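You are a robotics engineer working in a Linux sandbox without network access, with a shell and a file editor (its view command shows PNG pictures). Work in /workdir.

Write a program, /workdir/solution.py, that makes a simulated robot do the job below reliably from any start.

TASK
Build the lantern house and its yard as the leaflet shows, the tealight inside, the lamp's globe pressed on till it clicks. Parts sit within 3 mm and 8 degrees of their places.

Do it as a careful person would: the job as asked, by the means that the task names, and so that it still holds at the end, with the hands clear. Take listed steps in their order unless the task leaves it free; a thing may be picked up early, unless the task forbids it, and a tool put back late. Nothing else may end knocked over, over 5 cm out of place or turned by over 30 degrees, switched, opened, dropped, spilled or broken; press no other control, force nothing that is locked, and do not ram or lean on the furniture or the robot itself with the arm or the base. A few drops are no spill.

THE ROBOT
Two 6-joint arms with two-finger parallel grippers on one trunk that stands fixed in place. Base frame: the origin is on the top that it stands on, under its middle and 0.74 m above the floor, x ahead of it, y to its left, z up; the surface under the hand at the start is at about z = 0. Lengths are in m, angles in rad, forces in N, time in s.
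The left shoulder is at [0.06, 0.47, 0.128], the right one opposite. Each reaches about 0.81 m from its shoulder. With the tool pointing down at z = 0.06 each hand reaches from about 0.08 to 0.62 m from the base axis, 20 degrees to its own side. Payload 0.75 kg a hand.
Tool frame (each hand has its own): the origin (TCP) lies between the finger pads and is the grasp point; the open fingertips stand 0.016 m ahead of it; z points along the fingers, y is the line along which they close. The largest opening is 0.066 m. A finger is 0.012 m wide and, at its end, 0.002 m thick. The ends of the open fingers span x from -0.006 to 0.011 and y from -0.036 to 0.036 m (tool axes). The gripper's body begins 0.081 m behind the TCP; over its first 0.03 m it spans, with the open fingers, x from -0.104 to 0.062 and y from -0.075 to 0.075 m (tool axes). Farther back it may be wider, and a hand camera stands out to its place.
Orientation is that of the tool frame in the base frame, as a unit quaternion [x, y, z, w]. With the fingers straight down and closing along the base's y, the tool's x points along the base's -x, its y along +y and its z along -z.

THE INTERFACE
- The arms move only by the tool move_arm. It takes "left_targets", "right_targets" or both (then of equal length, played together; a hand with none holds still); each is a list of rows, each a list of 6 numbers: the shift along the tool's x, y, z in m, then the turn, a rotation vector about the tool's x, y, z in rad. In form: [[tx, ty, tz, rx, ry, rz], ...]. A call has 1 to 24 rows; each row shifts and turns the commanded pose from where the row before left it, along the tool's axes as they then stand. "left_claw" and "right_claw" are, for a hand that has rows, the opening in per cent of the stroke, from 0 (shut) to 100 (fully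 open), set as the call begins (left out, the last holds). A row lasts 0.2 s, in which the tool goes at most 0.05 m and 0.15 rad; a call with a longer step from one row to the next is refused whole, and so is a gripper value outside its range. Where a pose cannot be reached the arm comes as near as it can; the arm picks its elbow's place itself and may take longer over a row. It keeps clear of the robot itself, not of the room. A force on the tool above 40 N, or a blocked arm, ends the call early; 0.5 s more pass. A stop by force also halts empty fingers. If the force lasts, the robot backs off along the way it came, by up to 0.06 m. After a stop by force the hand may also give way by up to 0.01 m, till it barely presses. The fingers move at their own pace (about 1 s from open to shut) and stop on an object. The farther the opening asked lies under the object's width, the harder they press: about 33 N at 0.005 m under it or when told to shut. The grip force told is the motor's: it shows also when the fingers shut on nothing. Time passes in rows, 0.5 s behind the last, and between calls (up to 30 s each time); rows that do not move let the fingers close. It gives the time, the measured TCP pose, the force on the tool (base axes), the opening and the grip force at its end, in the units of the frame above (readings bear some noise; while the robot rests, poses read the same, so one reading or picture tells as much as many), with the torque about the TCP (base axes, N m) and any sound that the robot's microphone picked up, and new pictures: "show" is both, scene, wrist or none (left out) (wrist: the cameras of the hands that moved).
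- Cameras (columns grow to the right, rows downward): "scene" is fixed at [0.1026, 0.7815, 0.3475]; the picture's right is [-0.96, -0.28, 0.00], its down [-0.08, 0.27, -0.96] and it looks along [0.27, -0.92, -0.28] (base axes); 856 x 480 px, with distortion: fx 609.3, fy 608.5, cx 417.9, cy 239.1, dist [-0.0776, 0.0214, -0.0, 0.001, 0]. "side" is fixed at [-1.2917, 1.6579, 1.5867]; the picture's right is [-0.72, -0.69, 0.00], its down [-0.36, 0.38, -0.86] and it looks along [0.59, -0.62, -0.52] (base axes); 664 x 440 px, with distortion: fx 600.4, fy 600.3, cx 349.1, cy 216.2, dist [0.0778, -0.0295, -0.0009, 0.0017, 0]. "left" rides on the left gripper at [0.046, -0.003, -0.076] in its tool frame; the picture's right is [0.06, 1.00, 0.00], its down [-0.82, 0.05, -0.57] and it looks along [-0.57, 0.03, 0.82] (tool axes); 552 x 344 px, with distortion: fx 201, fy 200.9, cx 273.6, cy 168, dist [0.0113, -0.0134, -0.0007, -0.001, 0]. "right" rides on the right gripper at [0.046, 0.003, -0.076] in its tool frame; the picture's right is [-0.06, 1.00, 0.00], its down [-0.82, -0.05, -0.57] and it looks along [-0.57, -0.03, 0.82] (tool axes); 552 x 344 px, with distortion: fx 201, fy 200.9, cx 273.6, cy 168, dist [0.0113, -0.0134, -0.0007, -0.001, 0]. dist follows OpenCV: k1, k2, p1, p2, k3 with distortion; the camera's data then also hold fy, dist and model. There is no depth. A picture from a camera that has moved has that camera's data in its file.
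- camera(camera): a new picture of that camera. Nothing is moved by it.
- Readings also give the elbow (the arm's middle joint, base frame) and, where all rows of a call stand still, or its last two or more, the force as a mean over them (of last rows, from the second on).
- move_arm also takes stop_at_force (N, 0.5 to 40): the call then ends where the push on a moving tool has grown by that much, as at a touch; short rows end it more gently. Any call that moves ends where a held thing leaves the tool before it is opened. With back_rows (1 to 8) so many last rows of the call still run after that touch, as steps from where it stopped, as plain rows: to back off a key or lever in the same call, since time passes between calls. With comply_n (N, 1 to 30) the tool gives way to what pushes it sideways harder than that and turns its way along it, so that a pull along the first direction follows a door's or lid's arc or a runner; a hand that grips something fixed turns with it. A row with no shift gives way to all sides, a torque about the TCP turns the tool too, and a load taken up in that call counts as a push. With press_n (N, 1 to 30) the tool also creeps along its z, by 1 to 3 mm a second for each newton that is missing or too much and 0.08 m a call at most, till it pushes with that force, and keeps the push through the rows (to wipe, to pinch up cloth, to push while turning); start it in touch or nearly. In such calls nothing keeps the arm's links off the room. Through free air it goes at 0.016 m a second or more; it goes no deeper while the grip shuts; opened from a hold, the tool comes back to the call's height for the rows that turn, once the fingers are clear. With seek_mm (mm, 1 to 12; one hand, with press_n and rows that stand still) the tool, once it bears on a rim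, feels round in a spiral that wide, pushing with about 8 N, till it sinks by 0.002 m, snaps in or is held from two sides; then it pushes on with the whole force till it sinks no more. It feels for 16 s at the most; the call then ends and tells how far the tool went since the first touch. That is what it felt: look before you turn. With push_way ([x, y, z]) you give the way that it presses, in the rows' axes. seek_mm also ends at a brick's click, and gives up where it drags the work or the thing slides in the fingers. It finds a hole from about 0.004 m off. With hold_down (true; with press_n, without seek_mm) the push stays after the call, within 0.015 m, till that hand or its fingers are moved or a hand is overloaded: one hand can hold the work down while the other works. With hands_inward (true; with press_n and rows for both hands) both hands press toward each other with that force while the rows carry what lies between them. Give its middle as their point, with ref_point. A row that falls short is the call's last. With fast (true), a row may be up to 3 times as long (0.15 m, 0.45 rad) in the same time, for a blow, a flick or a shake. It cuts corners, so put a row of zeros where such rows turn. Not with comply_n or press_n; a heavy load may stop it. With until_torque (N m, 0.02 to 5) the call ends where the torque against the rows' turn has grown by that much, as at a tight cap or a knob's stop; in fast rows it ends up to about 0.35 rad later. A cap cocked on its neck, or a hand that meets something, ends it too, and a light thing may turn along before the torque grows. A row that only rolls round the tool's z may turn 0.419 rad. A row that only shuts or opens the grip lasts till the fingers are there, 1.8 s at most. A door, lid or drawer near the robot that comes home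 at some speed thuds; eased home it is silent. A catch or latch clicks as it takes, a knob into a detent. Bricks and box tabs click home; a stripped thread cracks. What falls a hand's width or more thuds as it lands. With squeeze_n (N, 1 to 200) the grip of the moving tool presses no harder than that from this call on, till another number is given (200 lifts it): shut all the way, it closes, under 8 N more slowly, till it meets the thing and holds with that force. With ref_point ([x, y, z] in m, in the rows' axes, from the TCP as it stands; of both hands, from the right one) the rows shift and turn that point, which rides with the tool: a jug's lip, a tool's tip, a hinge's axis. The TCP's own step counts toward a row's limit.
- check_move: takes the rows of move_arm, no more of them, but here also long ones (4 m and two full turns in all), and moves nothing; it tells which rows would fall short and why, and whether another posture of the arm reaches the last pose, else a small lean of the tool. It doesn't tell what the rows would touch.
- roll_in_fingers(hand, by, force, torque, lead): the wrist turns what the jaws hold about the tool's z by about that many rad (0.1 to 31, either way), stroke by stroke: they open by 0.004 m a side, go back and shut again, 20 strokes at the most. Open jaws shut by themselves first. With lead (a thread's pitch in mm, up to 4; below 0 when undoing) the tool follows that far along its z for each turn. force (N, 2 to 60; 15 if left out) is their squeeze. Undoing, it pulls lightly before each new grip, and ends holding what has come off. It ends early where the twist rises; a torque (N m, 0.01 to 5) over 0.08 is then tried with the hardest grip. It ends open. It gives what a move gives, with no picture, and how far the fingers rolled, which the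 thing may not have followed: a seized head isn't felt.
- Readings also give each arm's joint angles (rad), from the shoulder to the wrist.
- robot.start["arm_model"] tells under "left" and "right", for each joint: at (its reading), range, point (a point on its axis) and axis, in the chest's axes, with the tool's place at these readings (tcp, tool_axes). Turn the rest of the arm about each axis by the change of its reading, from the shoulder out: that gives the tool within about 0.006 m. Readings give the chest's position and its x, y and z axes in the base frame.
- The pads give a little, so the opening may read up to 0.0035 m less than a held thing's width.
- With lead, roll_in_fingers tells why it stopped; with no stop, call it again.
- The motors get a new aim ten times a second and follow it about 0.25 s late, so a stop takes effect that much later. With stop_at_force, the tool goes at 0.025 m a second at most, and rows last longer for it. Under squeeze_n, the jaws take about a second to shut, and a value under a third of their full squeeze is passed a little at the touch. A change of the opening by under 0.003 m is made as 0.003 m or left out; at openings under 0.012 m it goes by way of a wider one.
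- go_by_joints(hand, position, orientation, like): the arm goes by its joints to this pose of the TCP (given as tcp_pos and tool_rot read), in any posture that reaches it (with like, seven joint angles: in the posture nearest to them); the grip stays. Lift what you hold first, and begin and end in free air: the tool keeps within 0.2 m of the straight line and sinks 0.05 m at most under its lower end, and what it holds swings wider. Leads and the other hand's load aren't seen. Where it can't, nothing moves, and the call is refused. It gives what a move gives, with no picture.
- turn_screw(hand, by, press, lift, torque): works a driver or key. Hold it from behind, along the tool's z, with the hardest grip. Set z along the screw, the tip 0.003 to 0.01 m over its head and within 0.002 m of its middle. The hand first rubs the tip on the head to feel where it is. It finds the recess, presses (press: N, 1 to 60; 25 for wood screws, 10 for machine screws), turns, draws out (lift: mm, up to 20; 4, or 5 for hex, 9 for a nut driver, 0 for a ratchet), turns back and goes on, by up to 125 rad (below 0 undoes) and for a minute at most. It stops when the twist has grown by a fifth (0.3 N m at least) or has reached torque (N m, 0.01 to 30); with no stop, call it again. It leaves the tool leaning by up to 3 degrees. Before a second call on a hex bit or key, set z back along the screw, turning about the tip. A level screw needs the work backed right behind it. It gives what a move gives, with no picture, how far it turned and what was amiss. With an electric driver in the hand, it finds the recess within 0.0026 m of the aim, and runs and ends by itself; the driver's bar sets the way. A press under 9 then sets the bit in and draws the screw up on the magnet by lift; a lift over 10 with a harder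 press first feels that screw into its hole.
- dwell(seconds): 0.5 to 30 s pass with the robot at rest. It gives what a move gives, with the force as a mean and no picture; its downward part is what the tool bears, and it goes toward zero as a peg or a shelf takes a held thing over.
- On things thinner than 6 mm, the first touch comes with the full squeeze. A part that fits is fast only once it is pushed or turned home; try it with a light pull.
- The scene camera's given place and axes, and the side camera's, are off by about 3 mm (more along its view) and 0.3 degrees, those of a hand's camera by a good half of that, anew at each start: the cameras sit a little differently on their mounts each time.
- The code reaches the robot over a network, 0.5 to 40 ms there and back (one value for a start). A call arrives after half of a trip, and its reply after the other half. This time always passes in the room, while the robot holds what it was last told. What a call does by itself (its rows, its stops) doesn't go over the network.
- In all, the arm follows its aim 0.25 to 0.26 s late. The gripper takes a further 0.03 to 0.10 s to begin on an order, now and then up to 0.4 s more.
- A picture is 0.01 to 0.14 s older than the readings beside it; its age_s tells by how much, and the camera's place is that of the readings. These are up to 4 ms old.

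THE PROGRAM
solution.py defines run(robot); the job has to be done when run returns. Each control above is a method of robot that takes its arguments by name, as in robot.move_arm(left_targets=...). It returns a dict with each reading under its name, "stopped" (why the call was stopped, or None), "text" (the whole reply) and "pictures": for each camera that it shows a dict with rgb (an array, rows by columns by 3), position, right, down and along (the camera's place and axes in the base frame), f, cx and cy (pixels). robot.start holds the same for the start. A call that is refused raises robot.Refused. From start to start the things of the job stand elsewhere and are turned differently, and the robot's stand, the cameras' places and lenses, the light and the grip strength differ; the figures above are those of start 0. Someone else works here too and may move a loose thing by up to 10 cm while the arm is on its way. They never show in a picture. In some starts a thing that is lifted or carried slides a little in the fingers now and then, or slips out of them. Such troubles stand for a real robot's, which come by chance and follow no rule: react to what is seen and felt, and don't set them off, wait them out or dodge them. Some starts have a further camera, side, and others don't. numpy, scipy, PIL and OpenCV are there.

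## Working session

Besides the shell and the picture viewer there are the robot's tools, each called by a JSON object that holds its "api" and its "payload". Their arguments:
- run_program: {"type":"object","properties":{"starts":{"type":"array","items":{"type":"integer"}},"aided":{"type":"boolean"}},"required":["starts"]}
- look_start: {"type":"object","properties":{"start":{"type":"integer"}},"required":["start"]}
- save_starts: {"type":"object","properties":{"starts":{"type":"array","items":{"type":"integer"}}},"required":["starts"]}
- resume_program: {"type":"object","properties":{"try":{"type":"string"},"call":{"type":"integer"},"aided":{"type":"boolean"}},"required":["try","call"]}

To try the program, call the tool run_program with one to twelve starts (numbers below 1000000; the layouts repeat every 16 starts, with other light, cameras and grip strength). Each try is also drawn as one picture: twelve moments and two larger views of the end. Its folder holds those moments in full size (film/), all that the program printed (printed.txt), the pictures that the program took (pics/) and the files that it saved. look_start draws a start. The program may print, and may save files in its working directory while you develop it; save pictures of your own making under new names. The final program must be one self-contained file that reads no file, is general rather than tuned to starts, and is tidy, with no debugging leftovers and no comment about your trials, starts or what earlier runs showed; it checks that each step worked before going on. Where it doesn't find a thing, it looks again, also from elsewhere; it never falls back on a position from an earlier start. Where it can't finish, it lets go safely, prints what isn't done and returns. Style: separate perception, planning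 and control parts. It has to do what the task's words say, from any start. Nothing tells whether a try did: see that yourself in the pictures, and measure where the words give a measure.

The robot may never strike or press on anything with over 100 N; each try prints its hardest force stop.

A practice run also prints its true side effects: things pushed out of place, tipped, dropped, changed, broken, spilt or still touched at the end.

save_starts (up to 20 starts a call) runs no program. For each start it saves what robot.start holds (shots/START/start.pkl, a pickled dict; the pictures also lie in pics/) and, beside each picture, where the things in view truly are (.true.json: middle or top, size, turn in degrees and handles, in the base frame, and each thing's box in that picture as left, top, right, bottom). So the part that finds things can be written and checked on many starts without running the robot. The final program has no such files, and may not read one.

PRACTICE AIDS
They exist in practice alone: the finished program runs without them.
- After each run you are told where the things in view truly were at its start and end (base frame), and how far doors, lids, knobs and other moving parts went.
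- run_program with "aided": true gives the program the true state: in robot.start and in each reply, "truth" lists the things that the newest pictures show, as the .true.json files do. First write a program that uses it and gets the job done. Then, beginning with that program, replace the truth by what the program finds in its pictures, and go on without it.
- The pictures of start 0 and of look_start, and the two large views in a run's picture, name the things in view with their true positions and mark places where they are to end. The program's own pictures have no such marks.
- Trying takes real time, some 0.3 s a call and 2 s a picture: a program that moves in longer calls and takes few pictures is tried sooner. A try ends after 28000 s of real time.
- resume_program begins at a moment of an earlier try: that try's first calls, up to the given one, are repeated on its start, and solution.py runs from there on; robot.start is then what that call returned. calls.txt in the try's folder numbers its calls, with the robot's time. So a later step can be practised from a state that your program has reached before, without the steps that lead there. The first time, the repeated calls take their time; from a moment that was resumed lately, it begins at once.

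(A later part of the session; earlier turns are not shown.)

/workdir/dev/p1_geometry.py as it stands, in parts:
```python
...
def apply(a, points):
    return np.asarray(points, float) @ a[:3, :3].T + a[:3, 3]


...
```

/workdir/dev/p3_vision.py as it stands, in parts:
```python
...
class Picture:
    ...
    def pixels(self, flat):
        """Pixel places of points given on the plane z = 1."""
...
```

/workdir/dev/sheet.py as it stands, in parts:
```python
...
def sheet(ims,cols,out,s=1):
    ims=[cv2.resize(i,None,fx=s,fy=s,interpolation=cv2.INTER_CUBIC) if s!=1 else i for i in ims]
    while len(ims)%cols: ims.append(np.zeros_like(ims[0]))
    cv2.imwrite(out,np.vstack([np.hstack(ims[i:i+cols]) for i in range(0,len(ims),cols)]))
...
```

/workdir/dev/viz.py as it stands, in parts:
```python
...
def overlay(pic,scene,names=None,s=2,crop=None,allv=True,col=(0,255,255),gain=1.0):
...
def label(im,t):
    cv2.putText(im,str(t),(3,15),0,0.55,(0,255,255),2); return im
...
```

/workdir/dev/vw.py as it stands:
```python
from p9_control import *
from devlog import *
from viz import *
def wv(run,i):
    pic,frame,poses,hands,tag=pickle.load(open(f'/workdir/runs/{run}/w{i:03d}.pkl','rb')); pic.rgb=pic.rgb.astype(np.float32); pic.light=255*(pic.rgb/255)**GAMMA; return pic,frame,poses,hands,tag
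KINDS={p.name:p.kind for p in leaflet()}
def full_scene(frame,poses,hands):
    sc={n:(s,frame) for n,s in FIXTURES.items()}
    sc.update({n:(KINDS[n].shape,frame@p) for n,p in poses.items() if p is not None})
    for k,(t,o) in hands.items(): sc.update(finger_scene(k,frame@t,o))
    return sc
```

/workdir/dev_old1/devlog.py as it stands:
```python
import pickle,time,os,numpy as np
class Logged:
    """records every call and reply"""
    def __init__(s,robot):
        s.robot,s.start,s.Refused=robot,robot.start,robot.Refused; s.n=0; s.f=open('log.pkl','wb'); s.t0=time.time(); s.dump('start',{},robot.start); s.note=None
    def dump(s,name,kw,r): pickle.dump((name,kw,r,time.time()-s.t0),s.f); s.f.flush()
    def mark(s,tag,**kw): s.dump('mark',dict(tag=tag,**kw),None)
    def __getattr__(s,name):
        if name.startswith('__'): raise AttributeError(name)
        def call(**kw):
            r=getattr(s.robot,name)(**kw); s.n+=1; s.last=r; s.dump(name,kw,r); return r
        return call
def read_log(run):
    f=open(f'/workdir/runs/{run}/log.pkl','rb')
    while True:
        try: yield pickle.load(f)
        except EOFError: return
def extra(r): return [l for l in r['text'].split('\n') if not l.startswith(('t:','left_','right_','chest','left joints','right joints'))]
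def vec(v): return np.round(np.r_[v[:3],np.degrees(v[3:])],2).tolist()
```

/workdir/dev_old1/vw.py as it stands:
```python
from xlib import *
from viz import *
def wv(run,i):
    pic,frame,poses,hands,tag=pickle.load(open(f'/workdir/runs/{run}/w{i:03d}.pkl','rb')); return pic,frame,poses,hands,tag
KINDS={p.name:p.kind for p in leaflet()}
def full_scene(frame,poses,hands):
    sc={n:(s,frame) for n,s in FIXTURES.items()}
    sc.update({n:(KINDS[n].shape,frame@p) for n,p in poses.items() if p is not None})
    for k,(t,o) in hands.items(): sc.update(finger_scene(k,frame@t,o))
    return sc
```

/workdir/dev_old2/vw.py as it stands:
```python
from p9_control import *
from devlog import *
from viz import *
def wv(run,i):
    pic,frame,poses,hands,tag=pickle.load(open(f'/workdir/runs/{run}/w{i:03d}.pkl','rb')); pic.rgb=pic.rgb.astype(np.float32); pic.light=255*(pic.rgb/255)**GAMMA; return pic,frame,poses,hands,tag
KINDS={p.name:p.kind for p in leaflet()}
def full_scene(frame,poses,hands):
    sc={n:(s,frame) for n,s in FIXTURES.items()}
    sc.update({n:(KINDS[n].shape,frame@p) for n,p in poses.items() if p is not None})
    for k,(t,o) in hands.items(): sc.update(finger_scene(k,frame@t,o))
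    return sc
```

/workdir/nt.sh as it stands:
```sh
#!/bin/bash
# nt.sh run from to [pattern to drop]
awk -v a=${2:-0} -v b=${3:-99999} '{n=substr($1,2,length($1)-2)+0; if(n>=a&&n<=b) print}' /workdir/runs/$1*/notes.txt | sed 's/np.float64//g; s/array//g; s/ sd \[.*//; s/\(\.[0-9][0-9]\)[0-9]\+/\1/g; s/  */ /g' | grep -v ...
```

```bash
cd /workdir; cat dev/p2_models.py; cat dev/sh2.py; ./nt.sh 026_start75 0 20 ' (fit|miss|view|lower|closed) ' | grep survey;  ./nt.sh 026_start75 489 565 ' (miss|lower|closed) '
```

```text
from p1_geometry import *
#--
# =====================================================================================
# The kit. Its frame lies on the table under the base plate's middle, x away from the path.
# =====================================================================================

MAT_TOP, HOLDER_TOP, PLATE_TOP = 9.0, 21.0, 25.0
MAT_EXTENT = ((-223.0, 107.0), (-400.0, 400.0))
SLOT_DEPTH, WALL_HEIGHT, HOUSE_X = 11.0, 64.0, 32.0
FIR_SLOTS = ((45, 95), (45, -95), (-40, -95))
FENCE_SLOTS = ((-24, 116, 0), (-70, 34, 90), (-70, 92, 90))
LAMP_HOLE = (-58, -32)
GLOBE_RADIUS, GLOBE_FLAT = 10.5, 8.4
ALONG_Y = turn(Z, 90)


def wall_solids(width, windows):
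    solids = [board(rectangle(0, WALL_HEIGHT / 2, width, WALL_HEIGHT), 5, "red")]
    for face in (UPRIGHT, turn(Z, 180) @ UPRIGHT):
        solids += [patch(rectangle(x, 37.8, 20.3, 24.7), 2.5, "frame").moved(face) for x in windows]
        for radius, lift, colour in () if windows else ((13.1, 2.5, "frame"), (10.6, 2.53, "door")):
            solids.append(patch([(-radius, 1), (radius, 1), *arc(0, 32.7, radius, 0, 180, 8)], lift, colour).moved(face))
    return solids


def fence_solids():
    top = [(k * 10.5 + dx, z) for k in (2, 1, 0, -1, -2) for dx, z in ((3, 33), (3, 36.7), (0, 42), (-3, 36.7), (-3, 33))]
    gaps = [rectangle(k * 10.5, 23, 4.5, 10) for k in (-1.5, -0.5, 0.5, 1.5)]
    foot = [(-24, 11), (-15, 11), (-15, 2.3), (-13.7, 0), (13.7, 0), (15, 2.3), (15, 11), (24, 11)]
    return [board(foot + top[1:-1], 4, "fence", "burnt", gaps)]


def tabbed_fir_solids():
    half = [(8, 11), (8, 17), (26, 17), (14, 41), (21, 41), (9, 63), (15, 63), (4.2, 85), (2.3, 82.6), (2.3, 47)]
    return [board(mirrored(half), 4, "fir"), board(mirrored([(6.7, 0), (8, 2.3), (8, 11)]), 4, "fence")]


def pointed_fir_solids():
    half = [(2.3, 36), (2.3, 2.4), (3.8, 0), (8, 0), (8, 6), (26, 6), (14, 30), (21, 30), (9, 52), (15, 52), (1.5, 80)]
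    return [board(mirrored(half), 4, "fir")]


def lamp_solids():
    return [lathe([(0, 0), (1.7, 0), (3, 2), (3, 11), (7.5, 11), (7.5, 19.5), (4.1, 28), (4.1, 72.5), (7.5, 72.5),
                   (7.5, 74.7), (2.7, 74.7), (2.7, 81), (1.2, 83), (0, 83)], "iron", 16)]


def globe_solids():
    slope = np.linspace(-np.arcsin(GLOBE_FLAT / GLOBE_RADIUS), np.pi / 2, 11)
    profile = [(0, -1), (2.9, -1), (2.9, -GLOBE_FLAT), *zip(GLOBE_RADIUS * np.cos(slope), GLOBE_RADIUS * np.sin(slope))]
    return [lathe(profile, ["socket"] * 2 + ["globe"] * 12)]


def tealight_solids():
    profile = [(0, 0), (18.5, 0), (18.5, 17.3), (2.2, 17.3), (4.2, 22), (3.2, 28.5), (0.3, 35)]
    return [lathe(profile, ["cup", "wax", "cup"] + ["flame"] * 3, 32)]


def chimney_solids():
    profile = [(0, 6), (3.3, 6), (3.3, 0), (8, 0), (8, 21.6), (9.3, 21.6), (9.3, 26.5), (3.2, 26.5), (3.2, 21), (0, 21)]
    return [lathe(profile, ["hole", "hole", "brick", "brick", "snow", "snow", "snow", "hole", "hole"])]


def roof_solids():
    section = mirrored([(0, 38), (44.5, 4.5), (47.1, 7.8), (6.5, 39.4), (6.5, 53.2)])
    return [board(section, 108, "snow").moved(ALONG_Y),
            board([(-41, 7), (41, 7), (0, 38)], 98.6, "red").moved(ALONG_Y),
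            block(0, 0, 73, 46.5, 0, 7, "fence"), block(0, 0, 63.5, 57, 0, 7, "fence"),
            lathe([(2.9, 53.2), (2.9, 64), (1, 66), (0, 66)], "peg", 12).moved(shift(34))]


def plate_solids():
    corners = [(74.5, 119.5), (-74.5, 119.5), (-74.5, -119.5), (74.5, -119.5)]
    outline = [p for k, (x, y) in enumerate(corners) for p in arc(x, y, 10.5, 90 * k, 90 * k + 90, 4)]
    solids = [prism(outline, MAT_TOP - PLATE_TOP, 0, "snow", "rim"), patch(arc(*LAMP_HOLE, 3.25), 0, "hole"),
              patch(rectangle(-45, 0, 74.2, 24.2), 0, "path"),
              lathe([(22.1, 0), (22.1, 4.8), (19, 4.8), (19, 0)], "brass").moved(shift(HOUSE_X))]
    solids += [patch(rectangle(x, y, 4.6, 16.6), 0, "hole") for x, y in FIR_SLOTS]
    solids += [patch(rectangle(0, 0, 30.6, 4.6), 0, "hole").moved(shift(x, y) @ turn(Z, a)) for x, y, a in FENCE_SLOTS]
    for a, b in ((1, 1), (1, -1), (-1, 1), (-1, -1)):
        post = shift(HOUSE_X + 32 * a, 40 * b)
        solids.append(block(0, 0, 15, 15, 0, WALL_HEIGHT, "snow", "post").moved(post))
        solids += [patch(rectangle(0, 31, 5.7, 62), 7.5, "groove").moved(post @ turn(Z, facing) @ UPRIGHT)
                   for facing in (90 - 90 * b, -90 * a)]
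    return [solid.moved(shift(z=PLATE_TOP)) for solid in solids]


def holder_solids():
    sizes = [(-158 + 68 * i, 320, 18, length) for i, length in enumerate((92, 92, 75, 75))] + [(-168, -260, 24, 24)]
    for i in range(3):
        sizes += [(-158 + 68 * i, 210, 18, 50), (-88 + 68 * i, -215, 18, 40), (-88 + 68 * i, -320, 18, 66)]
    cleats = [(a * 90.5, 0, 9.1, 49) for a in (-1, 1)] + [(0, a * 135.5, 49, 9.1) for a in (-1, 1)]
    return ([block(*size, MAT_TOP, HOLDER_TOP, "wood", "shade") for size in sizes]
            + [block(*size, MAT_TOP, 15.5, "wood", "shade") for size in cleats])


FIXTURES = {
    "table": Shape([patch(rectangle(-170, 0, 700, 1200), 0, "table")], 1e3),
    "mat": Shape([block(-58, 0, 329.5, 799.3, 0, MAT_TOP, "mat", "edge")], 3),
    "holders": Shape(holder_solids()),
    "plate": Shape(plate_solids()),
}

# =====================================================================================
# The gripper, in its tool frame
# =====================================================================================


def finger_section(z, side=1):
    """The corners of a shut finger's cross-section at this z."""
    share = (FINGERTIP - z) / 62.4
    low, high, inner, outer = -1.5 - 22.3 * share, 8.6 + 12.9 * share, 6.17 * share, 1.84 + 25.2 * share
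    return [(low, side * inner, z), (high, side * inner, z), (high, side * outer, z), (low, side * outer, z)]


FINGERTIP, FULL_OPENING = 16.0, 66.0
FINGERS = {side: Shape([loft(finger_section(-43, side), finger_section(FINGERTIP, side), "hand")], 1.0)
           for side in (1, -1)}
KNUCKLES = {side: Shape([block(0, side * 16.5, 52, 23, -61, -43, "arm"),
                         block(0, side * 16.5, 40, 24, -73, -61, "arm")], 1e3) for side in (1, -1)}
HAND_BLOCKS = ((0, 0, 56, 148, -97, -73), (-81, 0, 56, 48, -136, -83), (-38, 0, 30, 30, -132, -97),
               (46, 0, 32, 30, -106, -77), (0, 0, 50, 62, -225, -97))
HAND_BODY = Shape([block(*size, "arm") for size in HAND_BLOCKS], 1e3)
LINK = Shape([block(0, 0, 75, 90, -35, 335, "arm")], 1e3)
ARM_BASE = Shape([prism(arc(0, 0, 107, 22.5, 382.5, 8), -128, -108, "arm"),
                  lathe([(0, -108), (66, -108), (66, 30), (0, 30)], "arm", 12)], 1e3)
TRUNK = Shape([lathe([(0, 0), (48, 0), (48, 70), (25, 110), (25, 400), (0, 400)], "arm", 8)], 1e3)
"""sh2.py cols scale 'run:id' ...: whole pictures"""
from vw import *
import sys,glob
ims=[]; k=float(sys.argv[2])
for a in sys.argv[3:]:
    run,i=a.split(':'); run=glob.glob('../runs/%s'%run.replace('_','*_start'))[0].split('/')[-1]
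    pic,fr,poses,hands,tag=wv(run,int(i)); ims.append(label(cv2.resize(overlay(pic,{},[],1,(0,0,pic.width,pic.height)),None,fx=k,fy=k),a+' '+tag))
sheet(ims,int(sys.argv[1]),'../v/a.png')
[18] survey roof [((2.58), 0.99, ([-174., 6., 42.]))]
[18] survey tealight [((2.88), 0.86, ([-232., -203., 24.]))]
[18] survey chimney [((2.72), 0.93, ([-261., 60., 13.]))]
[18] survey globe [((1.19), 0.73, ([-295., -373., 9.]))]
[489] view 120 right m 0.00 n 0 [0.0, 0.0, 0.0, 0.0, 0.0, 0.0]
[489] darkness 4.08 4.23
[489] darkness 6.40 7.10
[489] fit globe m 0.86 n 109 [-0.0, 0.07, -0.52, 0.21, 0.12, 0.57]
[489] fit globe m 0.89 n 116 [0.14, 0.28, 0.0, 0.41, -0.6, -0.36]
[489] find globe ((0.98), 0.88, 116, ([-297.16, -372.83, 8.88]), ([-0.75, -0.33, 0.57]))
[489] plan globe left inf direct inf [0. 0. 0.] [ 0. 0. -1.]
[489] TROUBLE no grip on the globe is in reach 
[489] ===== trouble 1292s
[489] ===== roof 1292s
[493] view 121 left m 0.88 n 182 [-0.04, 0.05, 73.0, 0.0, 0.0, 0.07]
[495] view 122 left m 0.84 n 351 [-0.07, 0.08, 87.0, 0.0, 0.0, 0.04]
[495] fit roof m 0.88 n 407 [-7.08, 0.02, -0.38, -0.28, 0.86, -1.79]
[495] fit roof m 0.88 n 409 [-0.04, 0.0, 0.07, -0.07, 0.05, 0.0]
[495] fit roof m 0.47 n 217 [1.22, 0.32, -0.14, -0.12, -0.9, -1.79]
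[495] fit roof m 0.47 n 218 [0.01, -0.12, 0.14, -0.01, -0.05, 0.01]
[495] fit roof m 0.97 n 457 [-0.41, 0.44, 0.27, -0.03, 0.02, -0.04]
[495] fit roof m 0.97 n 457 [0.0, 0.0, 0.09, 0.04, -0.04, 0.0]
[495] find roof ((2.07), 0.88, 409, ([-174.88, 5.7 , 42.07]), ([ 0., -0., 1.]))
[495] plan roof left 1.23 direct 1.23 [ 0. 0. 45.7] [ 0.26 0. -0.97]
[497] view 123 left m 0.92 n 359 [0.02, 0.04, 170.0, 0.0, 0.0, 0.08]
[497] fit roof m 0.90 n 201 [-0.29, 0.2, -0.26, -0.05, -0.23, -0.11]
[497] fit roof m 0.90 n 201 [0.09, -0.04, -0.15, -0.06, -0.06, 0.03]
[505] view 124 left m 0.98 n 140 [0.03, -0.01, 54.0, 0.0, 0.0, -0.0]
[507] view 125 right m 0.81 n 330 [0.03, 0.16, 143.0, 0.0, 0.0, -0.02]
[507] fit roof m 0.83 n 241 [-0.04, -0.21, -0.4, -0.06, -0.08, 0.06]
[513] view 126 left m 0.98 n 149 [0.02, 0.03, 62.0, 0.0, 0.0, 0.02]
[514] view 127 right m 0.84 n 318 [-0.06, 0.12, 129.0, 0.0, 0.0, -0.01]
[514] fit roof m 0.81 n 246 [0.35, -0.1, 0.64, 0.26, -0.1, -0.09]
[514] set roof 0 [0.36, 0.32, 2.15, -0.32, -0.35, -0.27]
[517] view 128 left m 0.98 n 194 [-0.03, 0.07, 61.0, 0.0, 0.0, 0.06]
[518] view 129 right m 0.85 n 321 [-0.04, 0.12, 127.0, 0.0, 0.0, -0.03]
[518] fit roof m 0.82 n 256 [0.04, 0.41, -0.06, -0.04, -0.13, -0.3]
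[518] RESULT roof [0.4 0.06 0.33]
[518] ===== chimney 1367s
[521] view 130 left m 0.94 n 274 [-0.21, 0.2, 69.0, 0.0, 0.0, 0.07]
[523] view 131 left m 1.00 n 27 [0.08, -0.34, -0.28, 0.02, 0.06, -0.06]
[523] fit chimney m 0.95 n 187 [-0.13, -0.81, 0.36, -1.95, -0.5, 1.92]
[523] fit chimney m 0.96 n 188 [0.08, 0.28, 0.34, 0.02, 0.13, 0.59]
[523] fit chimney m 0.94 n 186 [-0.12, -0.09, 0.52, 0.12, 1.51, 1.7]
[523] fit chimney m 0.97 n 195 [0.33, 0.05, 0.33, 0.11, 0.06, 0.47]
[523] find chimney ((2.84), 0.97, 195, ([-260.78, 59.71, 13.6 ]), ([-0., 0., 1.]))
[523] plan chimney right 2.02 direct 2.02 [ 0. 0. 13.] [-0.07 -0.25 -0.97]
[526] view 132 right m 0.82 n 294 [-0.27, 0.1, 27.0, 0.0, 0.0, -0.0]
[526] fit chimney m 0.89 n 92 [0.19, 0.43, 0.37, 0.32, -0.25, 0.34]
[526] fit chimney m 0.89 n 92 [-0.1, -0.29, 0.13, 0.06, -0.03, 0.2]
[537] view 133 right m 0.90 n 259 [-0.04, 0.03, 140.0, 0.0, 0.0, 0.01]
[540] view 134 left m 0.92 n 204 [-0.06, 0.07, 44.0, 0.0, 0.0, 0.02]
[540] fit chimney m 0.91 n 118 [1.06, 1.06, -0.03, -0.29, 0.06, -0.01]
[540] fit roof m 0.65 n 197 [0.08, 0.21, -0.01, -0.12, -0.02, -0.9]
[552] view 135 right m 0.86 n 234 [0.0, 0.02, 133.0, 0.0, 0.0, 0.01]
[553] view 136 left m 0.92 n 190 [0.03, 0.08, 45.0, 0.0, 0.0, -0.01]
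[553] fit chimney m 0.89 n 102 [-0.5, -0.68, 0.75, 1.01, 0.24, 0.12]
[553] set chimney 0 [-1.07, -0.23, 1.12, 1.8, -0.63, 0.0]
[556] view 137 right m 0.92 n 256 [-0.07, 0.03, 123.0, 0.0, 0.0, 0.03]
[557] view 138 left m 0.95 n 238 [-0.02, 0.06, 41.0, 0.0, 0.0, -0.03]
[557] fit chimney m 0.96 n 158 [-1.09, -0.16, 1.1, 0.29, 0.64, 0.06]
[557] fit chimney m 0.98 n 159 [-0.05, -0.05, 0.72, -0.0, 0.06, 0.51]
[557] RESULT chimney [1.43 0.76 0.06]
[560] view 139 left m 0.89 n 382 [-0.01, 0.07, 212.0, 0.0, 0.0, 0.07]
[563] view 140 right m 0.82 n 242 [0.01, 0.1, 152.0, 0.0, 0.0, 0.05]
[563] fit wall 1 m 0.96 n 235 [-0.35, 0.09, 0.3, 0.6, 0.14, 0.22]
[563] fit wall 2 m 0.00 n 0 [0.0, 0.0, 0.0, 0.0, 0.0, 0.0]
[563] fit wall 3 m 1.00 n 38 [-0.29, 0.25, -0.27, -0.43, -0.33, -0.63]
[563] fit wall 4 m 0.98 n 43 [-0.07, -0.16, 0.43, -1.31, -0.25, 0.35]
[563] fit tabbed fir half 1 m 1.00 n 5 [-0.17, 0.05, 0.21, 0.12, 0.39, 0.06]
[563] fit tabbed fir half 2 m 0.98 n 46 [0.04, -0.11, -0.51, -0.34, 0.11, 0.04]
[563] fit tabbed fir half 3 m 0.95 n 94 [-0.07, 0.16, 0.41, -0.01, 0.51, 0.07]
[563] fit pointed fir half 2 m 0.82 n 32 [-0.12, -0.07, 0.78, 0.2, -0.34, -0.01]
[563] fit pointed fir half 3 m 0.94 n 64 [0.17, 0.02, 0.12, 0.41, 0.0, -0.31]
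[563] fit fence 1 m 0.90 n 114 [0.01, 0.09, 0.14, 0.17, 0.12, 0.11]
[563] fit fence 2 m 0.93 n 151 [0.04, -0.02, 0.06, -0.01, -0.11, 0.08]
[563] fit fence 3 m 0.95 n 167 [0.12, -0.02, -0.01, 0.23, -0.4, 0.12]
[563] fit lamp post m 1.00 n 80 [-0.16, 0.06, -0.1, 0.52, -0.24, 0.03]
[563] fit roof m 0.75 n 282 [0.25, 0.61, 0.56, -0.11, 0.03, -0.03]
[563] fit chimney m 0.84 n 115 [0.02, -0.17, 0.13, 0.15, -0.37, 0.02]
[563] fit chimney m 0.78 n 108 [-0.06, -0.02, 0.58, -0.0, -0.06, -0.05]
[563] ===== pointed fir half 1 1497s
[565] view 141 right m 0.89 n 454 [-0.08, 0.11, 201.0, 0.0, 0.0, 0.03]
```

```bash
cd /workdir; cat dev/p6_finding.py
```

```text
from p5_world import *
#--
# =====================================================================================
# Perception: finding a part that may lie anywhere, by its colours
# =====================================================================================

STRIDE, LEAST_MATCH = 3, 0.45
BLIND = [MATERIAL[name] for name in ("unknown", "hand", "arm")]
SEARCH_AREA = np.array([(-450.0, -500.0), (118.0, 405.0)])
UPRIGHTS = np.array([turn(axis, angle)[:3, :3] for axis, angle in ((X, 0), (X, 180), (X, 90), (X, -90), (Y, 90), (Y, -90))])


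def tones(rgb):
    """Brightness and two hues, in which a change of light is a shift."""
    logs = np.log(np.asarray(rgb, np.float32) + 6)
    return np.stack([logs.mean(-1), logs[..., 0] - logs[..., 1], logs[..., 2] - logs[..., 1]], -1)


def likeness(seen, tone):
    hue = 0.035 + 0.1 * np.abs(tone[1:]) + 0.04 * max(0, 4.6 - tone[0])
    off = (seen - tone.astype(np.float32)) / np.r_[0.3, hue].astype(np.float32)
    off[..., 0] = np.maximum(off[..., 0], -0.6 * off[..., 0])
    return (1 + np.einsum("...i,...i", off, off) / 8) ** -4


def even_ways(count):
    """Directions spread evenly over the sphere."""
    height, around = (np.arange(count) + 0.5) * 2 / count - 1, np.arange(count) * 2.399963
    return np.c_[np.sqrt(1 - height[:, None] ** 2) * np.c_[np.cos(around), np.sin(around)], height]


class Skin:
    """Points all over a shape's surface, and the directions from which each is hidden."""

    def __init__(self, shape, count=260):
        quads, normals, materials = (np.concatenate([getattr(solid, name) for solid in shape.solids])
                                     for name in ("quads", "normals", "materials"))
        areas = np.linalg.norm(np.cross(quads[:, 2] - quads[:, 0], quads[:, 3] - quads[:, 1]), axis=1) / 2
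        counts = np.ceil(areas / areas.sum() * count - 0.02).astype(int)
        face = np.repeat(np.arange(len(quads)), counts)
        u, v = (np.arange(len(face))[:, None] * k % 1 for k in (0.754878, 0.569840))
        a, b, c, d = quads[face].transpose(1, 0, 2)
        self.points = (1 - v) * (a + u * (b - a)) + v * (d + u * (c - d))
        stretch = np.linalg.norm(np.cross((1 - v) * (b - a) + v * (c - d), (1 - u) * (d - a) + u * (c - b)), axis=1)
        self.areas = areas[face] * stretch / np.maximum(np.bincount(face, stretch)[face], 1e-9)
        self.normals, self.materials = normals[face], materials[face]
        self.ways = even_ways(100)
        self.shown = np.array([shape.cast(eye, (self.points - eye) / 1e3)[0] > 1e3 - 0.01 for eye in 1e3 * self.ways])
        self.shown |= (self.ways @ self.normals.T < 0.05) & self.shown.any(0)
        self.area = np.mean(self.shown * np.maximum(self.ways @ self.normals.T, 0) @ self.areas)
        self.centre = np.average(self.points, axis=0, weights=self.areas)
        shares = np.bincount(self.materials, self.areas * self.shown.mean(0))
        self.main = np.flatnonzero(shares > 0.2 * shares.sum())


class Evidence:
    """How much each pixel of a view speaks for a part's materials, against what else is known to be there."""

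    def __init__(self, view, part):
        self.view, self.kind, picture = view, part.kind, view.picture
        if part.kind.skin is None:
            part.kind.skin = Skin(part.kind.shape)
        skin = part.kind.skin
        grid = np.mgrid[1:picture.height:STRIDE, 1:picture.width:STRIDE][::-1].transpose(1, 2, 0)
        self.flat = picture.flat(grid).reshape(grid.shape)
        scene = {name: item for name, item in view.scene().items() if name != part.name}
        depth, material = (a.reshape(grid.shape[:2]) for a in cast(scene, self.flat.reshape(-1, 2))[:2])
        self.depth = np.minimum(depth, 5000).astype(np.float32)
        seen = tones(cv2.GaussianBlur(picture.rgb, (0, 0), 0.7))
        coarse, known = seen[1::STRIDE, 1::STRIDE], tones(PALETTE)
        basis = np.isin(material, [MATERIAL[name] for name in ("mat", "snow", "table")])
        if basis.any():
            seen -= np.median((coarse - known[material])[basis], axis=0)
        seen[(picture.rgb.max(2) > 246) & (picture.rgb.min(2) > 175)] = known[MATERIAL["snow"]]
        usual = 0
        for m in np.setdiff1d(material, BLIND):
            plenty = np.sum(material == m) > 1500
            tone = np.median(coarse[material == m], axis=0) if plenty else known[m]
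            usual = np.maximum(usual, self._spread(material == m) * likeness(seen, tone))
        clear = 1 - self._spread(np.isin(material, BLIND))
        alike = {m: likeness(seen, known[m]) for m in np.unique(skin.materials)}
        main = np.max([alike[m] for m in skin.main], axis=0)
        self.promise = clear * (main - usual)
        self.layers = np.zeros((len(PALETTE), picture.height, picture.width), np.float32)
        for m, like in alike.items():
            telling = np.maximum(np.log((0.06 + like) / (0.06 + np.maximum(main, usual))), 0)
            self.layers[m] = clear * (np.log((0.06 + like) / (0.02 + usual)) + 2.5 * telling)

    def _spread(self, mask):
        """A coarse mask, grown a little, at the picture's size."""
        grown = cv2.dilate(mask.astype(np.uint8), np.ones((3, 3), np.uint8))
        return grown.repeat(STRIDE, 0).repeat(STRIDE, 1)[:self.view.picture.height, :self.view.picture.width]

    def spots(self, count):
        """Where the view has most of the part's colours."""
        skin, picture = self.kind.skin, self.view.picture
        rays = np.dstack([self.flat, np.ones(self.depth.shape)]) @ self.view.frame[:3, :3]
        ground = self.view.eye + rays * self.depth[..., None]
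        allowed = ((ground[..., :2] > SEARCH_AREA[0]) & (ground[..., :2] < SEARCH_AREA[1])).all(2) & (ground[..., 2] < 160)
        if not allowed.any():
            return []
        size = 0.5 * np.sqrt(skin.area) * picture.f / np.median(self.depth[allowed])
        merit = cv2.GaussianBlur(np.maximum(self.promise, -0.1), (0, 0), 0.7 * size)[1::STRIDE, 1::STRIDE] * allowed
        out = []
        while len(out) < count and merit.max() > 0.08:
            at = np.unravel_index(merit.argmax(), merit.shape)
            out.append(ground[at] + unit(self.view.eye - ground[at]) * min(10, self.kind.radius / 3))
            merit[np.linalg.norm(ground - ground[at], axis=2) < 1.3 * self.kind.radius] = 0
        return out

    def scores(self, poses):
        """For each pose, the evidence that the part's outline covers, for each of its usual area."""
        skin, picture = self.kind.skin, self.view.picture
        places = self.view.frame @ poses
        ways = unit(np.linalg.inv(places)[:, :3, 3] - self.kind.middle)
        weights = skin.shown[(ways @ skin.ways.T).argmax(1)] * np.maximum(ways @ skin.normals.T, 0) * skin.areas
        rows, columns = np.nonzero(weights)
        points = placed_points(places, skin.points)[rows, columns]
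        flat = np.clip(points[:, :2] / np.maximum(points[:, 2:], 1), -picture.extent, picture.extent)
        u, v = (picture.pixels(flat) + 0.5).astype(int).T
        inside = (u >= 0) & (u < picture.width - 2) & (v >= 0) & (v < picture.height - 2)
        u, v = u * inside, v * inside
        inside &= points[:, 2] < self.depth[v // STRIDE, u // STRIDE] + 10
        values = self.layers[skin.materials[columns], v, u] * inside * weights[rows, columns]
        return np.bincount(rows, values, len(poses)) / skin.area


def merits(evidences, poses):
    """How well these poses explain the views; lying low and standing upright count in a pose's favour."""
    heights = placed_points(poses, evidences[0].kind.skin.centre[None])[:, 0, 2]
    scores = np.mean([evidence.scores(poses) for evidence in evidences], axis=0)
    return scores - 0.015 * (heights - MAT_TOP) + 0.1 * np.maximum(poses[:, 2, 2], 0) ** 20


def search_pose(evidences, spot, room, rng, count=1600):
    """The pose in which a part that rests near a spot best explains the views."""
    kind = evidences[0].kind

    def rested(rotations, middles):
        poses = np.tile(EYE, (len(middles), 1, 1))
        poses[:, :3, :3], poses[:, :3, 3] = rotations, middles - rotations @ kind.middle
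        points = placed_points(poses, kind.rim)
        poses[:, 2, 3] += (room.heights_at(points) - points[..., 2]).max(1)
        return poses, merits(evidences, poses)

    rotations = about(2, rng.uniform(0, 2 * np.pi, count)) @ UPRIGHTS[rng.integers(6, size=count)]
    rotations[::3] = Rotation.from_quat(rng.normal(size=(count, 4))).as_matrix()[::3]
    poses, values = rested(rotations, spot + rng.normal(size=(count, 3)) * 0.3 * kind.radius)
    lying = (poses[:, 2, :3] @ UPRIGHTS[:, 2].T).argmax(1)
    poses = poses[np.concatenate([np.argsort(-values + 100 * (lying != k))[:4] for k in range(6)])]
    for stage, scale in enumerate(np.geomspace(0.45, 0.03, 14)):
        shape = (len(poses), 24, 1)
        sizes = scale * rng.random(shape) * (np.arange(24) > 0)[:, None]
        twists = rng.normal(size=(*shape[:2], 3)) * sizes * np.where(rng.random(shape) < 0.5, Z, 1.5)
        twists[:, -2:, 2] += np.pi
        twists[:, 1:7] = rng.normal(size=(len(poses), 6, 3)) * 1.5
        rotations = Rotation.from_rotvec(twists.reshape(-1, 3)).as_matrix() @ poses[:, :3, :3].repeat(24, 0)
        middles = placed_points(poses, kind.middle[None]) + rng.normal(size=twists.shape) * sizes * kind.radius / 2
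        poses, values = rested(rotations, middles.reshape(-1, 3))
        best = values.reshape(-1, 24).argmax(1) + 24 * np.arange(shape[0])
        poses = poses[best[np.argsort(-values[best])][:max(6, 24 - 2 * stage)]]
    return poses[0]


def turned_to_hole(views, part, place):
    """The globe's pose with its hole where the views show one, and whether they do."""
    centre, ways, darkness = place[:3, 3], even_ways(1500), np.zeros(1500)
    for view in views:
        points = apply(view.frame, centre + GLOBE_FLAT * ways)
        flat, others = points[:, :2] / points[:, 2:], {name: item for name, item in view.scene().items() if name != part.name}
        shown = (ways @ unit(view.eye - centre) > 0.3) & (cast(others, flat)[0] > points[:, 2]) & view.picture.holds(points)
        if shown.any():
            seen = view.picture.sample(tones(cv2.GaussianBlur(view.picture.rgb, (0, 0), 0.8)), flat)
            seen -= np.median(seen[shown], axis=0)
            darkness += shown * (seen[:, 2] < -0.1) * np.maximum(-0.45 - seen[:, 0], 0)
    gathered = (ways @ ways.T > 0.93) @ darkness
    note('darkness', gathered.max(), darkness.sum())  #dbg
    if gathered.max() < 3:
        return place, False
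    hole = (darkness * (ways @ ways[gathered.argmax()] > 0.85)) @ ways
    return pose(centre, Rotation.align_vectors([hole], [-place[:3, 2]])[0].as_matrix() @ place[:3, :3]), True


def resting_spread(place, slide, spin, lift, tilt):
    """The spread, in a part's own axes, of a part that may have slid and spun on what it rests on."""
    axes = adjoint(pose(rotation=place[:3, :3].T))
    return axes @ spread_of((slide, slide, lift), (tilt, tilt, spin)) @ axes.T


def levelled(kind, place, room):
    """The pose set level on the even surface that bears it, if it is nearly so, or None."""
    axis = np.abs(place[2, :3]).argmax()
    up, middle = place[:3, axis] * np.sign(place[2, axis]), pose(apply(place, kind.middle))
    if angle_between(up, Z) > 8 or axis != (1 if kind.flat else 2):
        return None
    level = middle @ pose(rotation=Rotation.align_vectors([Z], [up])[0].as_matrix()) @ inverse(middle) @ place
    points = apply(level, kind.rim)
    foot = points[points[:, 2] < points[:, 2].min() + 0.5]
    heights = room.heights_at(foot)
    drop = foot[:, 2].min() - heights.max()
    return shift(z=-drop) @ level if abs(drop) < 2.5 and np.mean(heights > heights.max() - 0.5) > 0.7 else None


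def fit_resting(views, part, place, room, spread, search=False):
    """Fits a part that rests in the room, held level where it stands on an even surface."""
    fit = fit_part(views, part, place, resting_spread(place, *spread), search=search)
    level = None if part.kind is GLOBE else levelled(part.kind, fit.pose, room)
    if level is None:
        return fit
    even = fit_part(views, part, level, resting_spread(level, 1, 2, 0.2, 0.2))
    return even if even.match > 0.85 * fit.match else fit


def find_part(views, part, room, rng, guess=None):
    """The best fit of a part that rests near a guessed pose or anywhere in the last of these views, or None."""
    evidences = [Evidence(view, part) for view in views]
    fits = []
    for spot in evidences[-1].spots(3) if guess is None else [apply(guess, part.kind.middle)]:
        places = [search_pose(evidences, spot, room, rng)]
        places += [places[0] @ turn(Z, 180)] if part.kind is ROOF else []
        places += [] if guess is None else [guess]
        if part.kind is GLOBE:
            places = [turned_to_hole(views, part, place)[0] for place in places]
        for place in places:
            fit = fit_resting(views, part, place, room, (2, 5, 0.7, 4))
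            fit.merit = merits(evidences, fit.pose[None])[0] * (0.3 + fit.match)
            fits += [fit] if fit.match > LEAST_MATCH and fit.merit > 0.3 and fit.count > 10 else []
        if fits and fits[-1].match > 0.8 and fits[-1].merit > 2:
            break
    return max(fits, key=lambda fit: fit.merit, default=None)
```

```bash
cd /workdir/dev; python3 sh2.py 2 1.2 026_75:121 026_75:122 026_75:139 026_75:140
```

```text
(no output)
```

View /workdir/v/a.png

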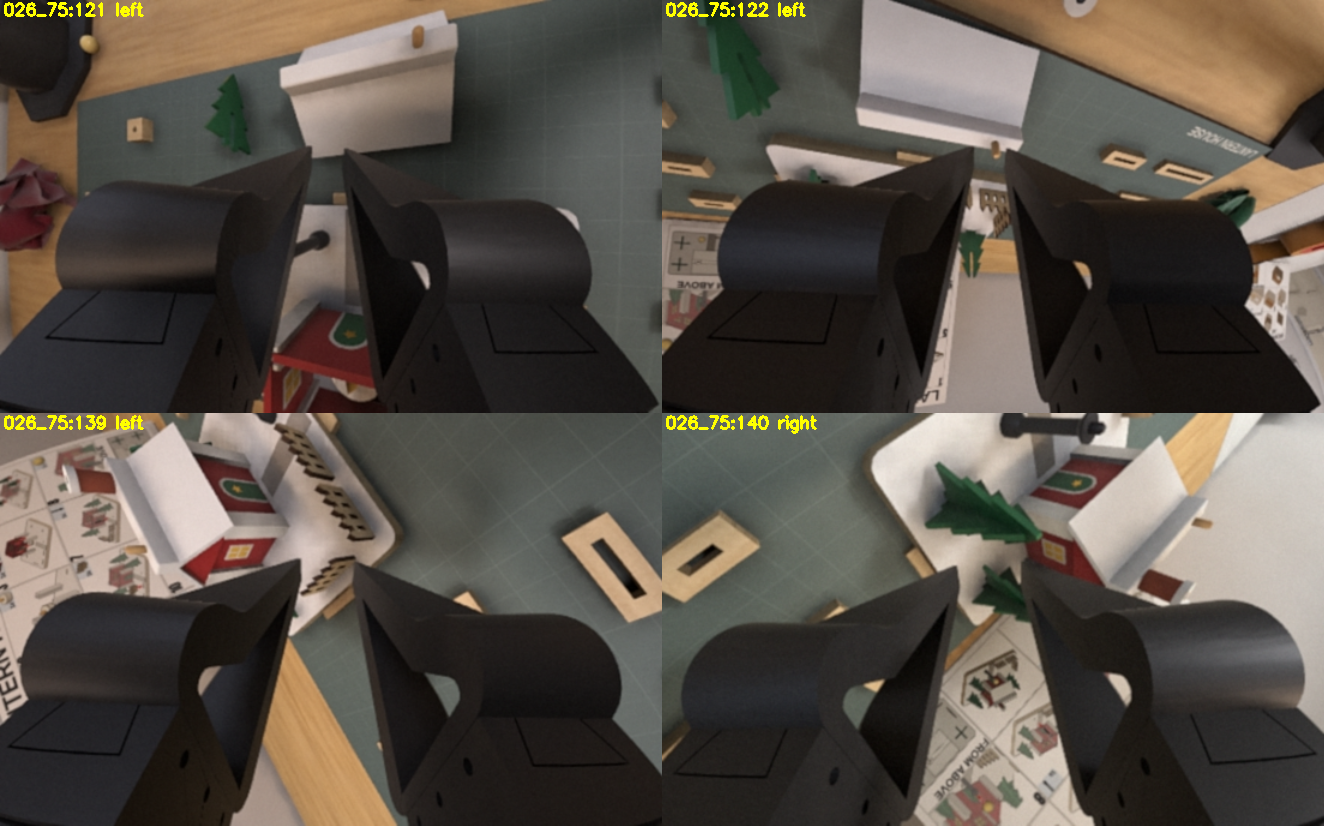

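```bash
cd /workdir/dev; cat vw.py | head -40; cat > ends.py <<'E'
"""ends.py RUN: crops of the last two views of each start of a run"""
from vw import *
import sys,glob,os
ims=[]
for d in sorted(glob.glob('../runs/%s_start*'%sys.argv[1])):
    run=d.split('/')[-1]; n=len(glob.glob(d+'/w*.pkl'))
    for i in (n-2,n-1):
        pic,fr,poses,hands,tag=wv(run,i)
        c=apply(fr,np.array([[-5,0,70.]])); u,v=pic.pixels(c[:,:2]/c[:,2:])[0].astype(int)
        im=overlay(pic,{},[],1,(0,0,pic.width,pic.height)); im=cv2.copyMakeBorder(im,200,200,200,200,cv2.BORDER_CONSTANT)
        ims.append(label(cv2.resize(im[v+200-95:v+200+95,u+200-125:u+200+125],None,fx=1.4,fy=1.4,interpolation=cv2.INTER_CUBIC),run[-7:]))
sheet(ims,4,'../v/a.png')
E
python3 ends.py 026
```

```text
from p9_control import *
from devlog import *
from viz import *
def wv(run,i):
    pic,frame,poses,hands,tag=pickle.load(open(f'/workdir/runs/{run}/w{i:03d}.pkl','rb')); pic.rgb=pic.rgb.astype(np.float32); pic.light=255*(pic.rgb/255)**GAMMA; return pic,frame,poses,hands,tag
KINDS={p.name:p.kind for p in leaflet()}
def full_scene(frame,poses,hands):
    sc={n:(s,frame) for n,s in FIXTURES.items()}
    sc.update({n:(KINDS[n].shape,frame@p) for n,p in poses.items() if p is not None})
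    for k,(t,o) in hands.items(): sc.update(finger_scene(k,frame@t,o))
    return sc
```

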